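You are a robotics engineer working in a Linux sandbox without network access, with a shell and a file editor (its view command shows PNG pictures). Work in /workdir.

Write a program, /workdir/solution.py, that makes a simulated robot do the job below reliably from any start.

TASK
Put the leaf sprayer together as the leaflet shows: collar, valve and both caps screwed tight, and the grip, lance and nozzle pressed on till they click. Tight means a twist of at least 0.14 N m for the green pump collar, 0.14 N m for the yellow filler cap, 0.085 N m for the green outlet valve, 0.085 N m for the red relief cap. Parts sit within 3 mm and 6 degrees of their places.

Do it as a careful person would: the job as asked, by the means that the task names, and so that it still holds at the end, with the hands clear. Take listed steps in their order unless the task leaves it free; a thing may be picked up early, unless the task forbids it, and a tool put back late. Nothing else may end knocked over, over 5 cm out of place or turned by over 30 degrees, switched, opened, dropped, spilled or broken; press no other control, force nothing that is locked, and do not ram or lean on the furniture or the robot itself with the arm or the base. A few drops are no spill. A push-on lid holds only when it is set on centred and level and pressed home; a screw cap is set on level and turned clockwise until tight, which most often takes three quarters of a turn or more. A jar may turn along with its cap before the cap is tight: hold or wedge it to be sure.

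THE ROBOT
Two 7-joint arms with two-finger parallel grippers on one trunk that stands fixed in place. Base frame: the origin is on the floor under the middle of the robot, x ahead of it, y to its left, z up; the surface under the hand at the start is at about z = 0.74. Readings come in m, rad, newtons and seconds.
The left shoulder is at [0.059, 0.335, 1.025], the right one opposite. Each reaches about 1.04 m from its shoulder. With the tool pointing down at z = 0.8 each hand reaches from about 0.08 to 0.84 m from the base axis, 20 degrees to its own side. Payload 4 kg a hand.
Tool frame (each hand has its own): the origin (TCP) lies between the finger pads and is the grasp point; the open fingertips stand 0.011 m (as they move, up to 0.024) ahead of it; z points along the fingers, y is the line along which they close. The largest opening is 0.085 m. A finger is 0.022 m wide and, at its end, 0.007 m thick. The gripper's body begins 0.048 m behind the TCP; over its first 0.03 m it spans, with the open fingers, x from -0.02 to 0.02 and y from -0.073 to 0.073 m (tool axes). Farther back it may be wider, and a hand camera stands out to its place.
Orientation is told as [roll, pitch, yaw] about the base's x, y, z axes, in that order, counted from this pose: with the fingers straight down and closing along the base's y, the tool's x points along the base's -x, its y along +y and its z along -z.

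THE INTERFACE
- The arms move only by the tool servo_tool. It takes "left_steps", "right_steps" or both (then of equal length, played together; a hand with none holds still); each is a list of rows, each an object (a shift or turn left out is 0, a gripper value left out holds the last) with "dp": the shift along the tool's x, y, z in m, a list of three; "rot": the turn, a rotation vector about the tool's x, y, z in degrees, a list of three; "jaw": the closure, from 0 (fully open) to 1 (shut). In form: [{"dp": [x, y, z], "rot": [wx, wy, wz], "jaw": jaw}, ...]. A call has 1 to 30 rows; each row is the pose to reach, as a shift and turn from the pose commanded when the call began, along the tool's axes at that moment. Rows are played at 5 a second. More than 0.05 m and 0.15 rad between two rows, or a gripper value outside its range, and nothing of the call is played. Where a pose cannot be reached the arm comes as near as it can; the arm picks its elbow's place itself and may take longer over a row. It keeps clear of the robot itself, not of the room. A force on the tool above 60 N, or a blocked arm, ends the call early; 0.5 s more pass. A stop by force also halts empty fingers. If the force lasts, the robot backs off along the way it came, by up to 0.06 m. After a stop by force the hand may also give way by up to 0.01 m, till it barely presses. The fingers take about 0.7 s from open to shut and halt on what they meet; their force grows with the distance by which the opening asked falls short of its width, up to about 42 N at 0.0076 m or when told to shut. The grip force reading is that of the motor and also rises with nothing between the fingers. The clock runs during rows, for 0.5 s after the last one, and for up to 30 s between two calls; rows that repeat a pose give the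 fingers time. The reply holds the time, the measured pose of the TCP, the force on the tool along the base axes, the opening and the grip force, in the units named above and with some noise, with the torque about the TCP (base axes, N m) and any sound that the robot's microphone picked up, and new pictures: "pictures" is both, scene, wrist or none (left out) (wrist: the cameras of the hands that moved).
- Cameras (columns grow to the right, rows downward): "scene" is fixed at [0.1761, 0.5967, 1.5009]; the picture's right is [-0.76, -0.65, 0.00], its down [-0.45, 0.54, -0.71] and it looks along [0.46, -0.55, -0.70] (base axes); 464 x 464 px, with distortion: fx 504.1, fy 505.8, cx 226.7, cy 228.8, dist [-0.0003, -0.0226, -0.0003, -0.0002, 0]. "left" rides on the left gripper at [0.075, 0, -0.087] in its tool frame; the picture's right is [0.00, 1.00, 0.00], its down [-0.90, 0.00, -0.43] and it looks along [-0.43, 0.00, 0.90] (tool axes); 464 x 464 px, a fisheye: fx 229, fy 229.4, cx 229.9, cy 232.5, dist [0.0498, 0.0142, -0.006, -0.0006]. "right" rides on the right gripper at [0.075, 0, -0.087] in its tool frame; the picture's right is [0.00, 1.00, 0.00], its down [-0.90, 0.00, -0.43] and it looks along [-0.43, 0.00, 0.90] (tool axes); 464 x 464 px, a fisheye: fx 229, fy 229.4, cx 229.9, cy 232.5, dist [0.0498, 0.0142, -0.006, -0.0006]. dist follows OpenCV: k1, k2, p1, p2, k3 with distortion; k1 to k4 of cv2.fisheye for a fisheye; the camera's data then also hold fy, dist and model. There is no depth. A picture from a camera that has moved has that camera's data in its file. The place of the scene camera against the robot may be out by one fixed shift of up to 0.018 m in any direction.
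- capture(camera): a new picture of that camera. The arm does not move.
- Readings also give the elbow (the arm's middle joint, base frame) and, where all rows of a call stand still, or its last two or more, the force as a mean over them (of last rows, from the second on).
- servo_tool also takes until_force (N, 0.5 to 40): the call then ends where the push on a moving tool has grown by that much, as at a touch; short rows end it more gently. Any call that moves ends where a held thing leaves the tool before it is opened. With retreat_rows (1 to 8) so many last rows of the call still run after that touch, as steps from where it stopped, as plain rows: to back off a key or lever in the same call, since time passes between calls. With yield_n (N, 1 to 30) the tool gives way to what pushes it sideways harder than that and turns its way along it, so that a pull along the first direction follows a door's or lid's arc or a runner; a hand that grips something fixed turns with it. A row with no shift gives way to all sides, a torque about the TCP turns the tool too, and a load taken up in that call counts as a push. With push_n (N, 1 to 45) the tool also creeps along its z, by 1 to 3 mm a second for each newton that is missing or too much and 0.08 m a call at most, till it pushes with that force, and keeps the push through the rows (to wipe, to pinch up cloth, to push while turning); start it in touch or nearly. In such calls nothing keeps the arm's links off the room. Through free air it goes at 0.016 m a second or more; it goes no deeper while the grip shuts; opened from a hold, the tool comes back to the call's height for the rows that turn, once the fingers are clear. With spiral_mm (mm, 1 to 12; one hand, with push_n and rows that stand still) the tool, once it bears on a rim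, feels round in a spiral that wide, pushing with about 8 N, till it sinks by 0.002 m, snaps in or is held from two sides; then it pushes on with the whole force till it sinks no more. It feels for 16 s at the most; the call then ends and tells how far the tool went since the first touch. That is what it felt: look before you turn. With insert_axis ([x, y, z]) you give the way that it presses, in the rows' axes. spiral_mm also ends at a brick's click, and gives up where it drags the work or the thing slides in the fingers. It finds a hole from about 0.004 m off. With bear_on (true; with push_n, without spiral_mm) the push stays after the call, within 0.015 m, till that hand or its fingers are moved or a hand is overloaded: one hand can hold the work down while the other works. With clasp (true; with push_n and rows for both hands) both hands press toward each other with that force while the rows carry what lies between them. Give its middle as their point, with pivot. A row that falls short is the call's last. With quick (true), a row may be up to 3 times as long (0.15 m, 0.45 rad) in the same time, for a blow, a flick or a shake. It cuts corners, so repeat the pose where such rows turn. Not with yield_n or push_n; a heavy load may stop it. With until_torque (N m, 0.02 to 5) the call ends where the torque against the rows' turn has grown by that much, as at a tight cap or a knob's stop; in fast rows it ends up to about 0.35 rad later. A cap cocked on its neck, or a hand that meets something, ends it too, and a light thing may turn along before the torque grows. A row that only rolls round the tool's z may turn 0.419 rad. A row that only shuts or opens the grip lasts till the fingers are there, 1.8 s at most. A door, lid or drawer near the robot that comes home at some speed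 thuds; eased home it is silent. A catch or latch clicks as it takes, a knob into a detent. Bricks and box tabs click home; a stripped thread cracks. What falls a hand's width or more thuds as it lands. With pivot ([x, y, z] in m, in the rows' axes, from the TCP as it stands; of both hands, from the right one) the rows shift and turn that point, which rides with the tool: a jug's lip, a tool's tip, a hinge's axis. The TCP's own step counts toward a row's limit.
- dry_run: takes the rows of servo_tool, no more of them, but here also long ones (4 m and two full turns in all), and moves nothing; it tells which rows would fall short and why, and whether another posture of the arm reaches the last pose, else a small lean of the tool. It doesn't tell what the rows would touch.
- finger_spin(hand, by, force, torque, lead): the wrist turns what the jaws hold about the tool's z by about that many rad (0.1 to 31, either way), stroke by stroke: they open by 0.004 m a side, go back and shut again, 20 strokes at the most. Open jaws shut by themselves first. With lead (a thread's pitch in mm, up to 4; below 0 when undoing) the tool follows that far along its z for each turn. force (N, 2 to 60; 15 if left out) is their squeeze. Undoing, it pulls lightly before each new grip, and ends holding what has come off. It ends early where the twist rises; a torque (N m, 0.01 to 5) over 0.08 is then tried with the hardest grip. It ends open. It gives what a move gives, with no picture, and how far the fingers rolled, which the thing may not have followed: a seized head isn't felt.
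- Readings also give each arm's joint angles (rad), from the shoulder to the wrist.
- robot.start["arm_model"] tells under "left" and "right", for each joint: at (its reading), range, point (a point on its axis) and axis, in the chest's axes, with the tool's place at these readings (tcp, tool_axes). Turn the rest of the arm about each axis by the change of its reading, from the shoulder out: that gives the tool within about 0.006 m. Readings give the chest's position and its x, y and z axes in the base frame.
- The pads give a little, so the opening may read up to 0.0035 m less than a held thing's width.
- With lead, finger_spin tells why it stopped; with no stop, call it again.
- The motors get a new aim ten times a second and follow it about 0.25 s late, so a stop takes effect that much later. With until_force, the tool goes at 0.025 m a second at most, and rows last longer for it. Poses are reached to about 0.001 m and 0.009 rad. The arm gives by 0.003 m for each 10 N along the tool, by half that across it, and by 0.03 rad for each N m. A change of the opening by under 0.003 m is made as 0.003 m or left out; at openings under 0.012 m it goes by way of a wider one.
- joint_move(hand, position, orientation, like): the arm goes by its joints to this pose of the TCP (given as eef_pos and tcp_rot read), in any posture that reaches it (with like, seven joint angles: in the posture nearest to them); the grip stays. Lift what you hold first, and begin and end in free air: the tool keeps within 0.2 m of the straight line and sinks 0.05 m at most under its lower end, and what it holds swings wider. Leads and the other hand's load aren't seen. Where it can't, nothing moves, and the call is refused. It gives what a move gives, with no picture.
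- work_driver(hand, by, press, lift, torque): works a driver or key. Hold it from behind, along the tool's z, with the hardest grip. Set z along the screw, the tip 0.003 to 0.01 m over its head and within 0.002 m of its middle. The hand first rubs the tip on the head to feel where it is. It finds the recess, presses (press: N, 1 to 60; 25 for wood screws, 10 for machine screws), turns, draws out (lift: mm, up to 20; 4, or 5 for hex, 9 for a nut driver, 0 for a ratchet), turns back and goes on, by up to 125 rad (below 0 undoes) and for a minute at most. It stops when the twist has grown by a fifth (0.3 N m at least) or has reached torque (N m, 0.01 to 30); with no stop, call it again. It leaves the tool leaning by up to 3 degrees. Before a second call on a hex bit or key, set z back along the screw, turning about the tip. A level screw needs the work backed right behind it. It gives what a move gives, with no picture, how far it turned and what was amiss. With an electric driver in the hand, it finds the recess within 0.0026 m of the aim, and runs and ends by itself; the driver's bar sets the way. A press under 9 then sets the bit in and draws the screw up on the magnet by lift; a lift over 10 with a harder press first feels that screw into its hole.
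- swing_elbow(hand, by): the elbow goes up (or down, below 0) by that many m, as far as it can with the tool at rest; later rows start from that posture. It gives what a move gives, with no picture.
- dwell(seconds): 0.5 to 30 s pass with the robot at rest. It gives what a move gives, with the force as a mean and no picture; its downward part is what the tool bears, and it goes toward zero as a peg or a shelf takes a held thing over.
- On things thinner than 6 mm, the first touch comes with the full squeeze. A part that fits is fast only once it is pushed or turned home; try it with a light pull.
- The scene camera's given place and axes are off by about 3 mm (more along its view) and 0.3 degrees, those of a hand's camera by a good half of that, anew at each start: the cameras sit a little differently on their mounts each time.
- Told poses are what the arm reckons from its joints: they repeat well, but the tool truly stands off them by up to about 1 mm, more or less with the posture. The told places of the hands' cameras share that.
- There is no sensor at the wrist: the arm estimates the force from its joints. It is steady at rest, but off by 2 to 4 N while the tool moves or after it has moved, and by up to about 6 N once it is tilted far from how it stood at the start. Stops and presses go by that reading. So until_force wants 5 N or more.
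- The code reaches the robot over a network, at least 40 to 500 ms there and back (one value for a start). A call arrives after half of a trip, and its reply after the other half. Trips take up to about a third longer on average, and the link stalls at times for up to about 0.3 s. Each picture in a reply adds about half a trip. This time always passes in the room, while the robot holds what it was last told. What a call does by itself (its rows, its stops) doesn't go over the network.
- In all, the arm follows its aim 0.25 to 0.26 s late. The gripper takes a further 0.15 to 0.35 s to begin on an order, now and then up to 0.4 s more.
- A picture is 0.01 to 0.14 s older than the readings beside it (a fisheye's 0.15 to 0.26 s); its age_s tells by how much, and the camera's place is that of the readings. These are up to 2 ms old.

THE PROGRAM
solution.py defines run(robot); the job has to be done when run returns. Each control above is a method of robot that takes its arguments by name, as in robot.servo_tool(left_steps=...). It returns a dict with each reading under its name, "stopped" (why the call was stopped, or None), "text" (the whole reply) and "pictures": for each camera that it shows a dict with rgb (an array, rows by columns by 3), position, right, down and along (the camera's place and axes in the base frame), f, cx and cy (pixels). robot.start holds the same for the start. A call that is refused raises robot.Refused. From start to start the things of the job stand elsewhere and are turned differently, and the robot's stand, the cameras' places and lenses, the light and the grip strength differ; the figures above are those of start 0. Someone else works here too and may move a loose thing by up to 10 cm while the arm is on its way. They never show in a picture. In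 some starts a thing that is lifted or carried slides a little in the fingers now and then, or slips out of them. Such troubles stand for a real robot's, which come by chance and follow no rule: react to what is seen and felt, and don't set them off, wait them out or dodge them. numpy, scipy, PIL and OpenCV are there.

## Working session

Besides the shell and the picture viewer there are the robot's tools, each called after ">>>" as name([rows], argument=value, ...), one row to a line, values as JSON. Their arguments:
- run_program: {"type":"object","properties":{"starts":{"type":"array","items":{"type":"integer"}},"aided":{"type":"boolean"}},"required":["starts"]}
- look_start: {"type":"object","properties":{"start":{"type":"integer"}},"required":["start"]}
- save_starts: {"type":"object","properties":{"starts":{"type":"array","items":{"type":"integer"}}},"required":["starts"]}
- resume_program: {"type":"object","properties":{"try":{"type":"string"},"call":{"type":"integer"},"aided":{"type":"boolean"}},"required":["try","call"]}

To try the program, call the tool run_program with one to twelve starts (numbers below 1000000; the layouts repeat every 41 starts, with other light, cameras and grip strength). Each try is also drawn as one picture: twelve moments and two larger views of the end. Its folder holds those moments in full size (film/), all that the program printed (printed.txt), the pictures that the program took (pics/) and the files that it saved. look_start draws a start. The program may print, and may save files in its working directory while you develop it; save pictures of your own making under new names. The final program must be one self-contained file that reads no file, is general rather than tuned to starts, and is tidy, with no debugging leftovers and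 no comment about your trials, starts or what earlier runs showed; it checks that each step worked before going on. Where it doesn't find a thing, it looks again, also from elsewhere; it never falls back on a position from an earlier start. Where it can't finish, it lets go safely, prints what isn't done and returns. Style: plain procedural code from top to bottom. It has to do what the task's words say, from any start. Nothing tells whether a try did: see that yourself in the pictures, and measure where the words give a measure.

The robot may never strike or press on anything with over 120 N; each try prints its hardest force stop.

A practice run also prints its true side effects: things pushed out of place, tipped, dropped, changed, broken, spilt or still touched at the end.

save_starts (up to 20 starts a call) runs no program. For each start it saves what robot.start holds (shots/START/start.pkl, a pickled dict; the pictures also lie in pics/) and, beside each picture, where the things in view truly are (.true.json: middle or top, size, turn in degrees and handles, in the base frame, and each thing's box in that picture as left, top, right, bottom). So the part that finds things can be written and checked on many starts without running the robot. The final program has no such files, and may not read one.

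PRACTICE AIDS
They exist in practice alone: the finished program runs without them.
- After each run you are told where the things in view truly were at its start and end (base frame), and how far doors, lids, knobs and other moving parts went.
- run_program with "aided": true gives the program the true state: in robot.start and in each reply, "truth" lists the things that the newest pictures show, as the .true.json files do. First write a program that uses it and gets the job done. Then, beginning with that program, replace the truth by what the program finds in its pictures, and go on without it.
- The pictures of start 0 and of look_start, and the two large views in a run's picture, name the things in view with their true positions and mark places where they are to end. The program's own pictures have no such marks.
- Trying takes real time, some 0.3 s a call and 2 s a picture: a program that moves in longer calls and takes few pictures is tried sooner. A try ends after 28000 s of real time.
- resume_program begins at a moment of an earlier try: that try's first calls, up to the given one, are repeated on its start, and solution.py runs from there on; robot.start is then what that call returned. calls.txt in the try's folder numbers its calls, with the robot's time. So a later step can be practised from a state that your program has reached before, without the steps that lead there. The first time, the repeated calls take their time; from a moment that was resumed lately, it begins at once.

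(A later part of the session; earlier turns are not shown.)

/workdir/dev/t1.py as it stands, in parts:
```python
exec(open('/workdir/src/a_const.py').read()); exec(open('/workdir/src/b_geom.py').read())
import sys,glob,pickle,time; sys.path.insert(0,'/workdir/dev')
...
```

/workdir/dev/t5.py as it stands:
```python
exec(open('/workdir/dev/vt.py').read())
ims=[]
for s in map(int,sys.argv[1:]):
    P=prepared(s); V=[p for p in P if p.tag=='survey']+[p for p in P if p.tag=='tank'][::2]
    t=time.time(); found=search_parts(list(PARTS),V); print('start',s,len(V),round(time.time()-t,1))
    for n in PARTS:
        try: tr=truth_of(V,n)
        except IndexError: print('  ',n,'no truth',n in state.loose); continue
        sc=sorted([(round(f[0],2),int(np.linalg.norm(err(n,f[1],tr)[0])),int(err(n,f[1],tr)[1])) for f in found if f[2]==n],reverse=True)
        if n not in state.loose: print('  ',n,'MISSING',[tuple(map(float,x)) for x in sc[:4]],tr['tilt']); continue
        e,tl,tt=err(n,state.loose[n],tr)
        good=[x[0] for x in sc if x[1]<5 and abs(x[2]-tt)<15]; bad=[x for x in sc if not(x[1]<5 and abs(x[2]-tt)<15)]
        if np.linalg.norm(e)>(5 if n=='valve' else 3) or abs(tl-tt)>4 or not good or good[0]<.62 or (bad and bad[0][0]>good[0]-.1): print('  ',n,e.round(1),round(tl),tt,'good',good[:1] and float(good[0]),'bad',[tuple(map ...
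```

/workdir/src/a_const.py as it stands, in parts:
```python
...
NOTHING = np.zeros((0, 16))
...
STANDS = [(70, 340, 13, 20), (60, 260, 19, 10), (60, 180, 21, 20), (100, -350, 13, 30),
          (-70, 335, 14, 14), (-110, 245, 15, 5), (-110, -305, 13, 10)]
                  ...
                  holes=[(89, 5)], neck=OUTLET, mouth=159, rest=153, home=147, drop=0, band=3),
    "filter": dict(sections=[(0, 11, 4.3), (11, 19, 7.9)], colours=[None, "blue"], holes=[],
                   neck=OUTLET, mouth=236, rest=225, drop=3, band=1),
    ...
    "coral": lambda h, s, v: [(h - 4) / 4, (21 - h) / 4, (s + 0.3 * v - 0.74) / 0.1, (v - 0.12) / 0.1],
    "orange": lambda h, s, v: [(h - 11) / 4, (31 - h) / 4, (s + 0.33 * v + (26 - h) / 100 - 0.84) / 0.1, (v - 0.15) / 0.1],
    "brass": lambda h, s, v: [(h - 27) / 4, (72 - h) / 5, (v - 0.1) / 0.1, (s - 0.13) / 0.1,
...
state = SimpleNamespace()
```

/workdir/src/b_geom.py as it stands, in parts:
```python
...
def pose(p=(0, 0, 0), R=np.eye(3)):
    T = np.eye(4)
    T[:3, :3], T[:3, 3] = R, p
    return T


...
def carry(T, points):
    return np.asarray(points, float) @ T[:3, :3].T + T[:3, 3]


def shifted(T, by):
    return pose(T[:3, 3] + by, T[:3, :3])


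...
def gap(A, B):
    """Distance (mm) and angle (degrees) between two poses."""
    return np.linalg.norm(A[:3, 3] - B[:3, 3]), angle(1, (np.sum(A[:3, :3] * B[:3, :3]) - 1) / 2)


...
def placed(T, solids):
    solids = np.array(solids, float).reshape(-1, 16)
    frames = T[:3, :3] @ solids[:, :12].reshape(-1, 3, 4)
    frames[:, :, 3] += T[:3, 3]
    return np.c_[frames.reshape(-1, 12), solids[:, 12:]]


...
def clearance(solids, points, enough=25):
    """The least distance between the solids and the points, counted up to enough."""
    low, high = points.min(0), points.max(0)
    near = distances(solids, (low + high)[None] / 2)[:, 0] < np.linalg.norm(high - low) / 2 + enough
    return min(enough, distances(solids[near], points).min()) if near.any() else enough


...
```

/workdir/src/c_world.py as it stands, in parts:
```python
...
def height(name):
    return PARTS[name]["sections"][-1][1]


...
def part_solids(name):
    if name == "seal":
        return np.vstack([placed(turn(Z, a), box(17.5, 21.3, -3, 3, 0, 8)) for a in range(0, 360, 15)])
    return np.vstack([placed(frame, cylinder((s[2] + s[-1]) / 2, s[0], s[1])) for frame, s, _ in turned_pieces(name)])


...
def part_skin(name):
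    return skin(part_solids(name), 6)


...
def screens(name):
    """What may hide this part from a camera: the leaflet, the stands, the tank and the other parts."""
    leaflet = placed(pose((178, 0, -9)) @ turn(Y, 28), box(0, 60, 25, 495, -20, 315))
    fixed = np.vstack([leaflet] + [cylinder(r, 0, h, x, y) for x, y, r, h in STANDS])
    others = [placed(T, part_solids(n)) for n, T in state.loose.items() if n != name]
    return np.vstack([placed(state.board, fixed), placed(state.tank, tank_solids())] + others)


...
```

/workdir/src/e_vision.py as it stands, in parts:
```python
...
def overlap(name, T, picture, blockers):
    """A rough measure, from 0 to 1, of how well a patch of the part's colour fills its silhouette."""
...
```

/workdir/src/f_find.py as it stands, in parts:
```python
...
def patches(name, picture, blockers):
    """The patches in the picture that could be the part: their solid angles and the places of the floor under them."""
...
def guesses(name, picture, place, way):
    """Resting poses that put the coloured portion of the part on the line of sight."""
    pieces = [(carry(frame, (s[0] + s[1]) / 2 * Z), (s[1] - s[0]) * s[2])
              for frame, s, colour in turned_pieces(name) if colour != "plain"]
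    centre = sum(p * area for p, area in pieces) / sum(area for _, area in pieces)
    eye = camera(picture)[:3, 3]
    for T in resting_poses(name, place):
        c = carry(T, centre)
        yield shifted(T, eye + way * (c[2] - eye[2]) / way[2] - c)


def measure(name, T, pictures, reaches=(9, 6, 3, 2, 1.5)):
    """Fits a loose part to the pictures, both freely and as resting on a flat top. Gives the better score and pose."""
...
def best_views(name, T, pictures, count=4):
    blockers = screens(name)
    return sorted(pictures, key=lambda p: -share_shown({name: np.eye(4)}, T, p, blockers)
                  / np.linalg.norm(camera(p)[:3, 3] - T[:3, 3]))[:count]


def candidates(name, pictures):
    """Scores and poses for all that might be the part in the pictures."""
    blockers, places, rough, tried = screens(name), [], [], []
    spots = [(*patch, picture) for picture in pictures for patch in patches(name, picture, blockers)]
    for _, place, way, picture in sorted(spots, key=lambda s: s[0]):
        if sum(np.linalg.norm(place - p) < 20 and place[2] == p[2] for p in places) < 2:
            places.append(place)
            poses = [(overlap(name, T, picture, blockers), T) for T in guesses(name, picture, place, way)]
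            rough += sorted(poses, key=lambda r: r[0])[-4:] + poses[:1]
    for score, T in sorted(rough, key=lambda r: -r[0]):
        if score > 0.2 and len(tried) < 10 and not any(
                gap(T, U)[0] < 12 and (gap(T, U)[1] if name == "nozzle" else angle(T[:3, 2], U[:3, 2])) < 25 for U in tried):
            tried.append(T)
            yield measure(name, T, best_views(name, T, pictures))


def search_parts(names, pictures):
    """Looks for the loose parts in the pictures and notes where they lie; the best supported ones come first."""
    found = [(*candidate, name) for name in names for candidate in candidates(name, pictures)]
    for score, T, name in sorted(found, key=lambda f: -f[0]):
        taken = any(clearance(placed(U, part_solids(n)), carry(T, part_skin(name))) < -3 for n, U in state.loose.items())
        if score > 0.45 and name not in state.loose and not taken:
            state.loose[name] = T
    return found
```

View /workdir/pics/m.png

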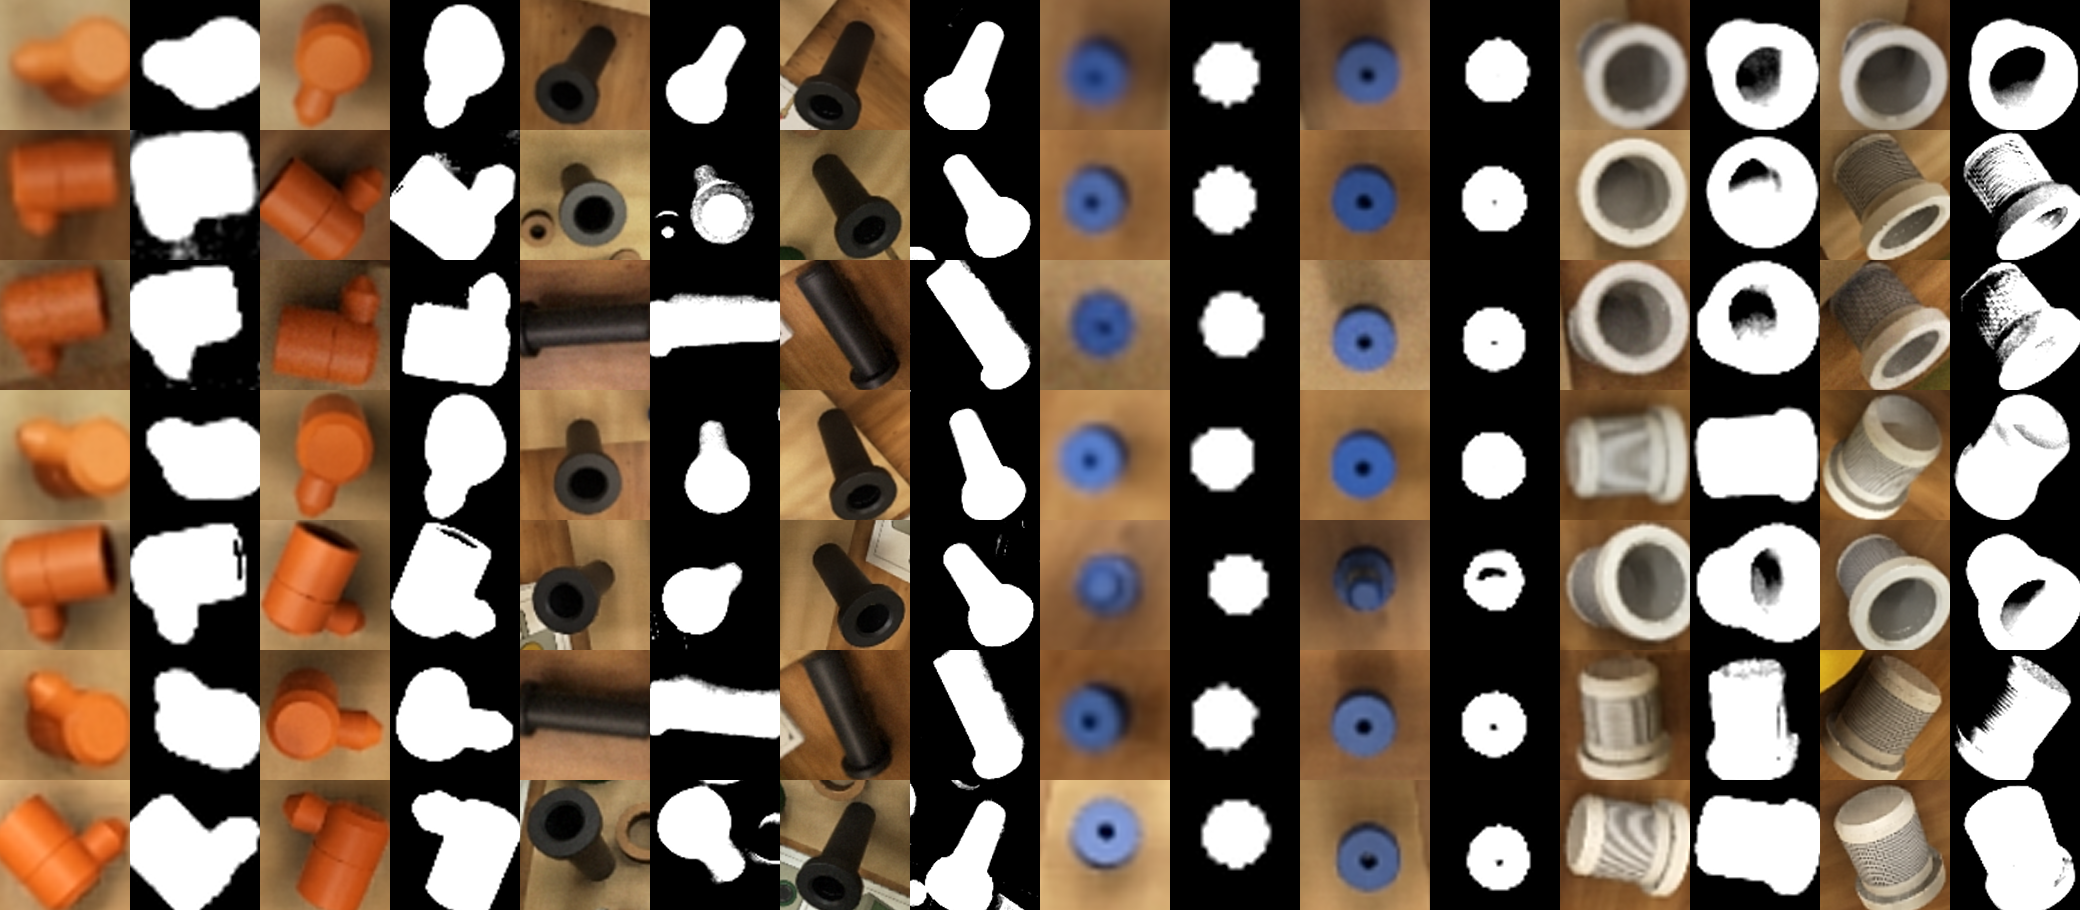

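```bash
cd /workdir && python3 - <<'E'
s=open('src/a_const.py').read()
s=s.replace('(s + 0.33 * v + (26 - h) / 100 - 0.84)','(s + 0.45 * v - h / 100 - 0.73)').replace('colours=[None, "blue"], holes=[],','colours=[None, "blue"], holes=[(19, 2)],')
open('src/a_const.py','w').write(s)
s=open('src/f_find.py').read()
a=s.index('def candidates'); b=s.index('def search_parts')
s=s[:a]+'''def candidates(name, pictures):
    """Scores and poses for all that might be the part in the pictures."""
    blockers, groups = screens(name), []
    spots = [(*patch, picture) for picture in pictures for patch in patches(name, picture, blockers)]
    for _, place, way, picture in sorted(spots, key=lambda s: s[0]):
        group = next((g for g in groups if np.linalg.norm(g[0][1] - place) < 22), None)
        if group is None:
            groups.append([(picture, place, way)])
        else:
            group.append((picture, place, way))
    ranked = []
    for group in groups:
        poses = []
        for picture, place, way in group[:2]:
            rough = [(overlap(name, T, picture, blockers), T) for T in guesses(name, picture, place, way)]
            poses += [T for score, T in sorted(rough, key=lambda r: r[0])[-4:] + rough[:1] if score > 0.15]
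        if poses:
            views = best_views(name, poses[0], pictures, 3)
            rough = [(np.mean([overlap(name, T, p, blockers) for p in views]), T) for T in poses]
            ranked.append(sorted(rough, key=lambda r: -r[0]))
    for group in sorted(ranked, key=lambda g: -g[0][0])[:5]:
        tried = []
        for rank, (score, T) in enumerate(group):
            alike = any(gap(T, U)[1] < 20 and gap(T, U)[0] < 6 for U in tried)
            if score > 0.1 and not alike and (len(tried) < 3 or T[2, 2] > 0.99):
                tried.append(T)
                yield measure(name, T, best_views(name, T, pictures))


'''+s[b:]
s=s.replace('for rank, (score, T) in enumerate(group)','for score, T in group')
open('src/f_find.py','w').write(s)
E
(python3 dev/t5.py 0 7 9 12) & python3 dev/t5.py 18 19 26 29 > /tmp/b.txt; wait; cat /tmp/b.txt
```

```text
start 0 12 38.4
   grip [ 0.8 -0.9  0.2] 53 55 good 0.57 bad [(0.48, 5.0, 90.0), (0.44, 486.0, 9.0)]
   poppet [ 0.2 -1.  -0.1] 0 0 good 0.64 bad [(0.61, 234.0, 0.0), (0.5, 8.0, 39.0)]
start 7 12 38.0
   barrel [ 0.2  0.2 -0.4] 0 0 good 0.55 bad [(0.21, 47.0, 86.0), (0.21, 6.0, 175.0)]
   poppet [ 0.3  0.6 -0.5] 0 0 good 0.71 bad [(0.66, 188.0, 0.0), (0.66, 188.0, 0.0)]
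   lance [ 0.5  0.9 -0. ] 0 0 good 0.75 bad [(0.66, 1.0, 179.0), (0.34, 185.0, 0.0)]
start 9 11 38.2
   poppet [-0.1 -0.4 -0.2] 0 0 good 0.47 bad [(0.68, 314.0, 0.0), (0.68, 314.0, 0.0)]
   strainer [-2.8  1.5 -1.1] 0 0 good 0.79 bad [(0.49, 8.0, 179.0), (0.47, 4.0, 179.0)]
   dip tube MISSING [(0.22, 37.0, 173.0), (0.21, 27.0, 10.0), (0.09, 149.0, 87.0), (0.06, 152.0, 87.0)] 0
start 12 12 36.4
   plunger MISSING [(0.32, 65.0, 92.0), (0.24, 66.0, 92.0), (0.22, 477.0, 0.0), (0.2, 527.0, 92.0)] 0
   grip [0.9 0.1 0. ] 0 0 good 0.78 bad [(0.69, 3.0, 36.0), (0.66, 4.0, 53.0)]
start 18 12 35.5
   grip [1.5 0.9 0.2] 0 0 good 0.86 bad [(0.78, 3.0, 31.0), (0.76, 3.0, 30.0)]
   dip tube MISSING [(0.32, 155.0, 162.0), (0.26, 165.0, 86.0), (0.22, 165.0, 97.0), (0.21, 45.0, 164.0)] 0
start 19 11 38.5
   seal [-1.2  1.2 -2.9] 15 16 good 0.74 bad []
   barrel [-0.6 -0.3 -2.5] 86 85 good 0.6 bad [(0.43, 214.0, 164.0), (0.23, 219.0, 13.0)]
   plunger [-0.2 -0.2  0.1] 0 0 good 0.58 bad [(0.28, 64.0, 92.0), (0.27, 485.0, 79.0)]
   poppet [-0.  -0.3 -0.5] 0 0 good 0.61 bad [(0.63, 220.0, 0.0), (0.63, 220.0, 0.0)]
   dip tube [-1.   0.6 -0.3] 180 0 good [] bad [(0.48, 1.0, 179.0), (0.19, 40.0, 8.0)]
start 26 12 35.0
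   ball [ 0.8 -0.3  0.4] 0 88 good [] bad [(0.87, 0.0, 0.0), (0.56, 460.0, 0.0)]
   grip [1.5 1.2 0.1] 0 0 good 0.82 bad [(0.76, 5.0, 52.0), (0.74, 5.0, 53.0)]
   dip tube MISSING [] 0
start 29 10 44.1
   barrel [-1.2  0.4  1. ] 86 86 good 0.58 bad [(0.33, 322.0, 174.0), (0.28, 26.0, 30.0)]
   grip [ 0.  -0.1  0.4] 0 0 good 0.72 bad [(0.66, 4.0, 52.0), (0.54, 242.0, 0.0)]
   lance [-1.  -0.6 -0.1] 0 0 good 0.55 bad [(0.49, 2.0, 179.0), (0.49, 2.0, 179.0)]
```

```bash
cd /workdir && python3 - <<'E'
s=open('src/f_find.py').read()
s=s.replace('''        c = carry(T, centre)
        yield shifted(T, eye + way * (c[2] - eye[2]) / way[2] - c)
''','''        for c in carry(T, [centre, (height(name) - 4) * Z][:1 + (T[2, 2] > 0.99 and height(name) > 50)]):
            yield shifted(T, eye + way * (c[2] - eye[2]) / way[2] - c)
''')
s=s.replace('''    ranked = []
    for group in groups:
        poses = []
        for picture, place, way in group[:2]:
            rough = [(overlap(name, T, picture, blockers), T) for T in guesses(name, picture, place, way)]
            poses += [T for score, T in sorted(rough, key=lambda r: r[0])[-4:] + rough[:1] if score > 0.15]
        if poses:
            views = best_views(name, poses[0], pictures, 3)
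            rough = [(np.mean([overlap(name, T, p, blockers) for p in views]), T) for T in poses]
            ranked.append(sorted(rough, key=lambda r: -r[0]))
''','''    likely = [[state.board @ pose((x, y, 0))] for x, y, _, _ in STANDS if height(name) > 80]
    for group in groups:
        likely.append([])
        for picture, place, way in group[:2]:
            rough = [(overlap(name, T, picture, blockers), T) for T in guesses(name, picture, place, way)]
            likely[-1] += [T for score, T in sorted(rough, key=lambda r: r[0])[-4:] + rough[:1] if score > 0.15]
    ranked = []
    for poses in filter(None, likely):
        views = best_views(name, poses[0], pictures, 3)
        rough = [(np.mean([overlap(name, T, p, blockers) for p in views]), T) for T in poses]
        ranked.append(sorted(rough, key=lambda r: -r[0]))
''')
a=s.index('def search_parts')
s=s[:a]+'''def search_parts(names, pictures):
    """Looks for the loose parts in the pictures and notes where they lie. The least doubtful part chooses first."""
    found = {name: sorted(candidates(name, pictures), key=lambda c: -c[0]) for name in names}
    ALL = [(*c, name) for name in found for c in found[name]]
    while True:
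        for name, options in found.items():
            taken = [placed(T, part_solids(n)) for n, T in state.loose.items()]
            options[:] = [(score, T) for score, T in options if score > 0.42 and name not in state.loose
                          and clearance(np.vstack(taken + [NOTHING]), carry(T, part_skin(name))) > -3]
        leads = {name: options[0][0] - max([0.3] + [score for score, T in options if gap(T, options[0][1])[0] > 120])
                 for name, options in found.items() if options}
        if not leads:
            return ALL
        name = max(leads, key=leads.get)
        state.loose[name] = found[name][0][1]
'''
open('src/f_find.py','w').write(s)
E
(python3 dev/t5.py 0 7 9 12) & python3 dev/t5.py 18 19 26 29 > /tmp/b.txt; wait; cat /tmp/b.txt
```

```text
start 0 12 40.5
   grip [ 0.8 -0.9  0.2] 53 55 good 0.57 bad [(0.48, 5.0, 90.0), (0.44, 486.0, 9.0)]
   poppet [ 0.2 -1.  -0.1] 0 0 good 0.64 bad [(0.61, 234.0, 0.0), (0.5, 8.0, 39.0)]
start 7 12 38.1
   barrel [ 0.2  0.2 -0.4] 0 0 good 0.55 bad [(0.21, 47.0, 86.0), (0.21, 6.0, 175.0)]
   poppet [ 0.3  0.6 -0.5] 0 0 good 0.71 bad [(0.66, 188.0, 0.0), (0.66, 188.0, 0.0)]
   lance [ 0.5  0.9 -0. ] 0 0 good 0.75 bad [(0.66, 1.0, 179.0), (0.34, 185.0, 0.0)]
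start 9 11 36.3
   poppet [-0.1 -0.4 -0.2] 0 0 good 0.47 bad [(0.68, 314.0, 0.0), (0.68, 314.0, 0.0)]
   strainer [-2.8  1.5 -1.1] 0 0 good 0.79 bad [(0.49, 8.0, 179.0), (0.47, 4.0, 179.0)]
start 12 12 34.1
   plunger [ 0.3  0.5 -0. ] 0 0 good 0.6 bad [(0.32, 65.0, 92.0), (0.24, 66.0, 92.0)]
   grip [0.9 0.1 0. ] 0 0 good 0.78 bad [(0.69, 3.0, 36.0), (0.66, 4.0, 53.0)]
start 18 12 37.1
   grip [1.5 0.9 0.2] 0 0 good 0.86 bad [(0.78, 3.0, 31.0), (0.76, 3.0, 30.0)]
start 19 11 37.9
   seal [-1.2  1.2 -2.9] 15 16 good 0.74 bad []
   barrel [-0.6 -0.3 -2.5] 86 85 good 0.6 bad [(0.43, 214.0, 164.0), (0.23, 219.0, 13.0)]
   plunger [-0.2 -0.2  0.1] 0 0 good 0.58 bad [(0.28, 64.0, 92.0), (0.27, 485.0, 79.0)]
   poppet [-0.  -0.3 -0.5] 0 0 good 0.61 bad [(0.63, 220.0, 0.0), (0.63, 220.0, 0.0)]
start 26 12 34.4
   ball [ 0.8 -0.3  0.4] 0 88 good [] bad [(0.87, 0.0, 0.0), (0.56, 460.0, 0.0)]
   grip [1.5 1.2 0.1] 0 0 good 0.82 bad [(0.76, 5.0, 52.0), (0.74, 5.0, 53.0)]
start 29 10 40.1
   barrel [-1.2  0.4  1. ] 86 86 good 0.58 bad [(0.33, 322.0, 174.0), (0.28, 26.0, 30.0)]
   grip [ 0.  -0.1  0.4] 0 0 good 0.72 bad [(0.66, 4.0, 52.0), (0.54, 242.0, 0.0)]
   lance [-0.3  2.2  0. ] 0 0 good 0.55 bad [(0.49, 2.0, 179.0), (0.48, 2.0, 179.0)]
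```

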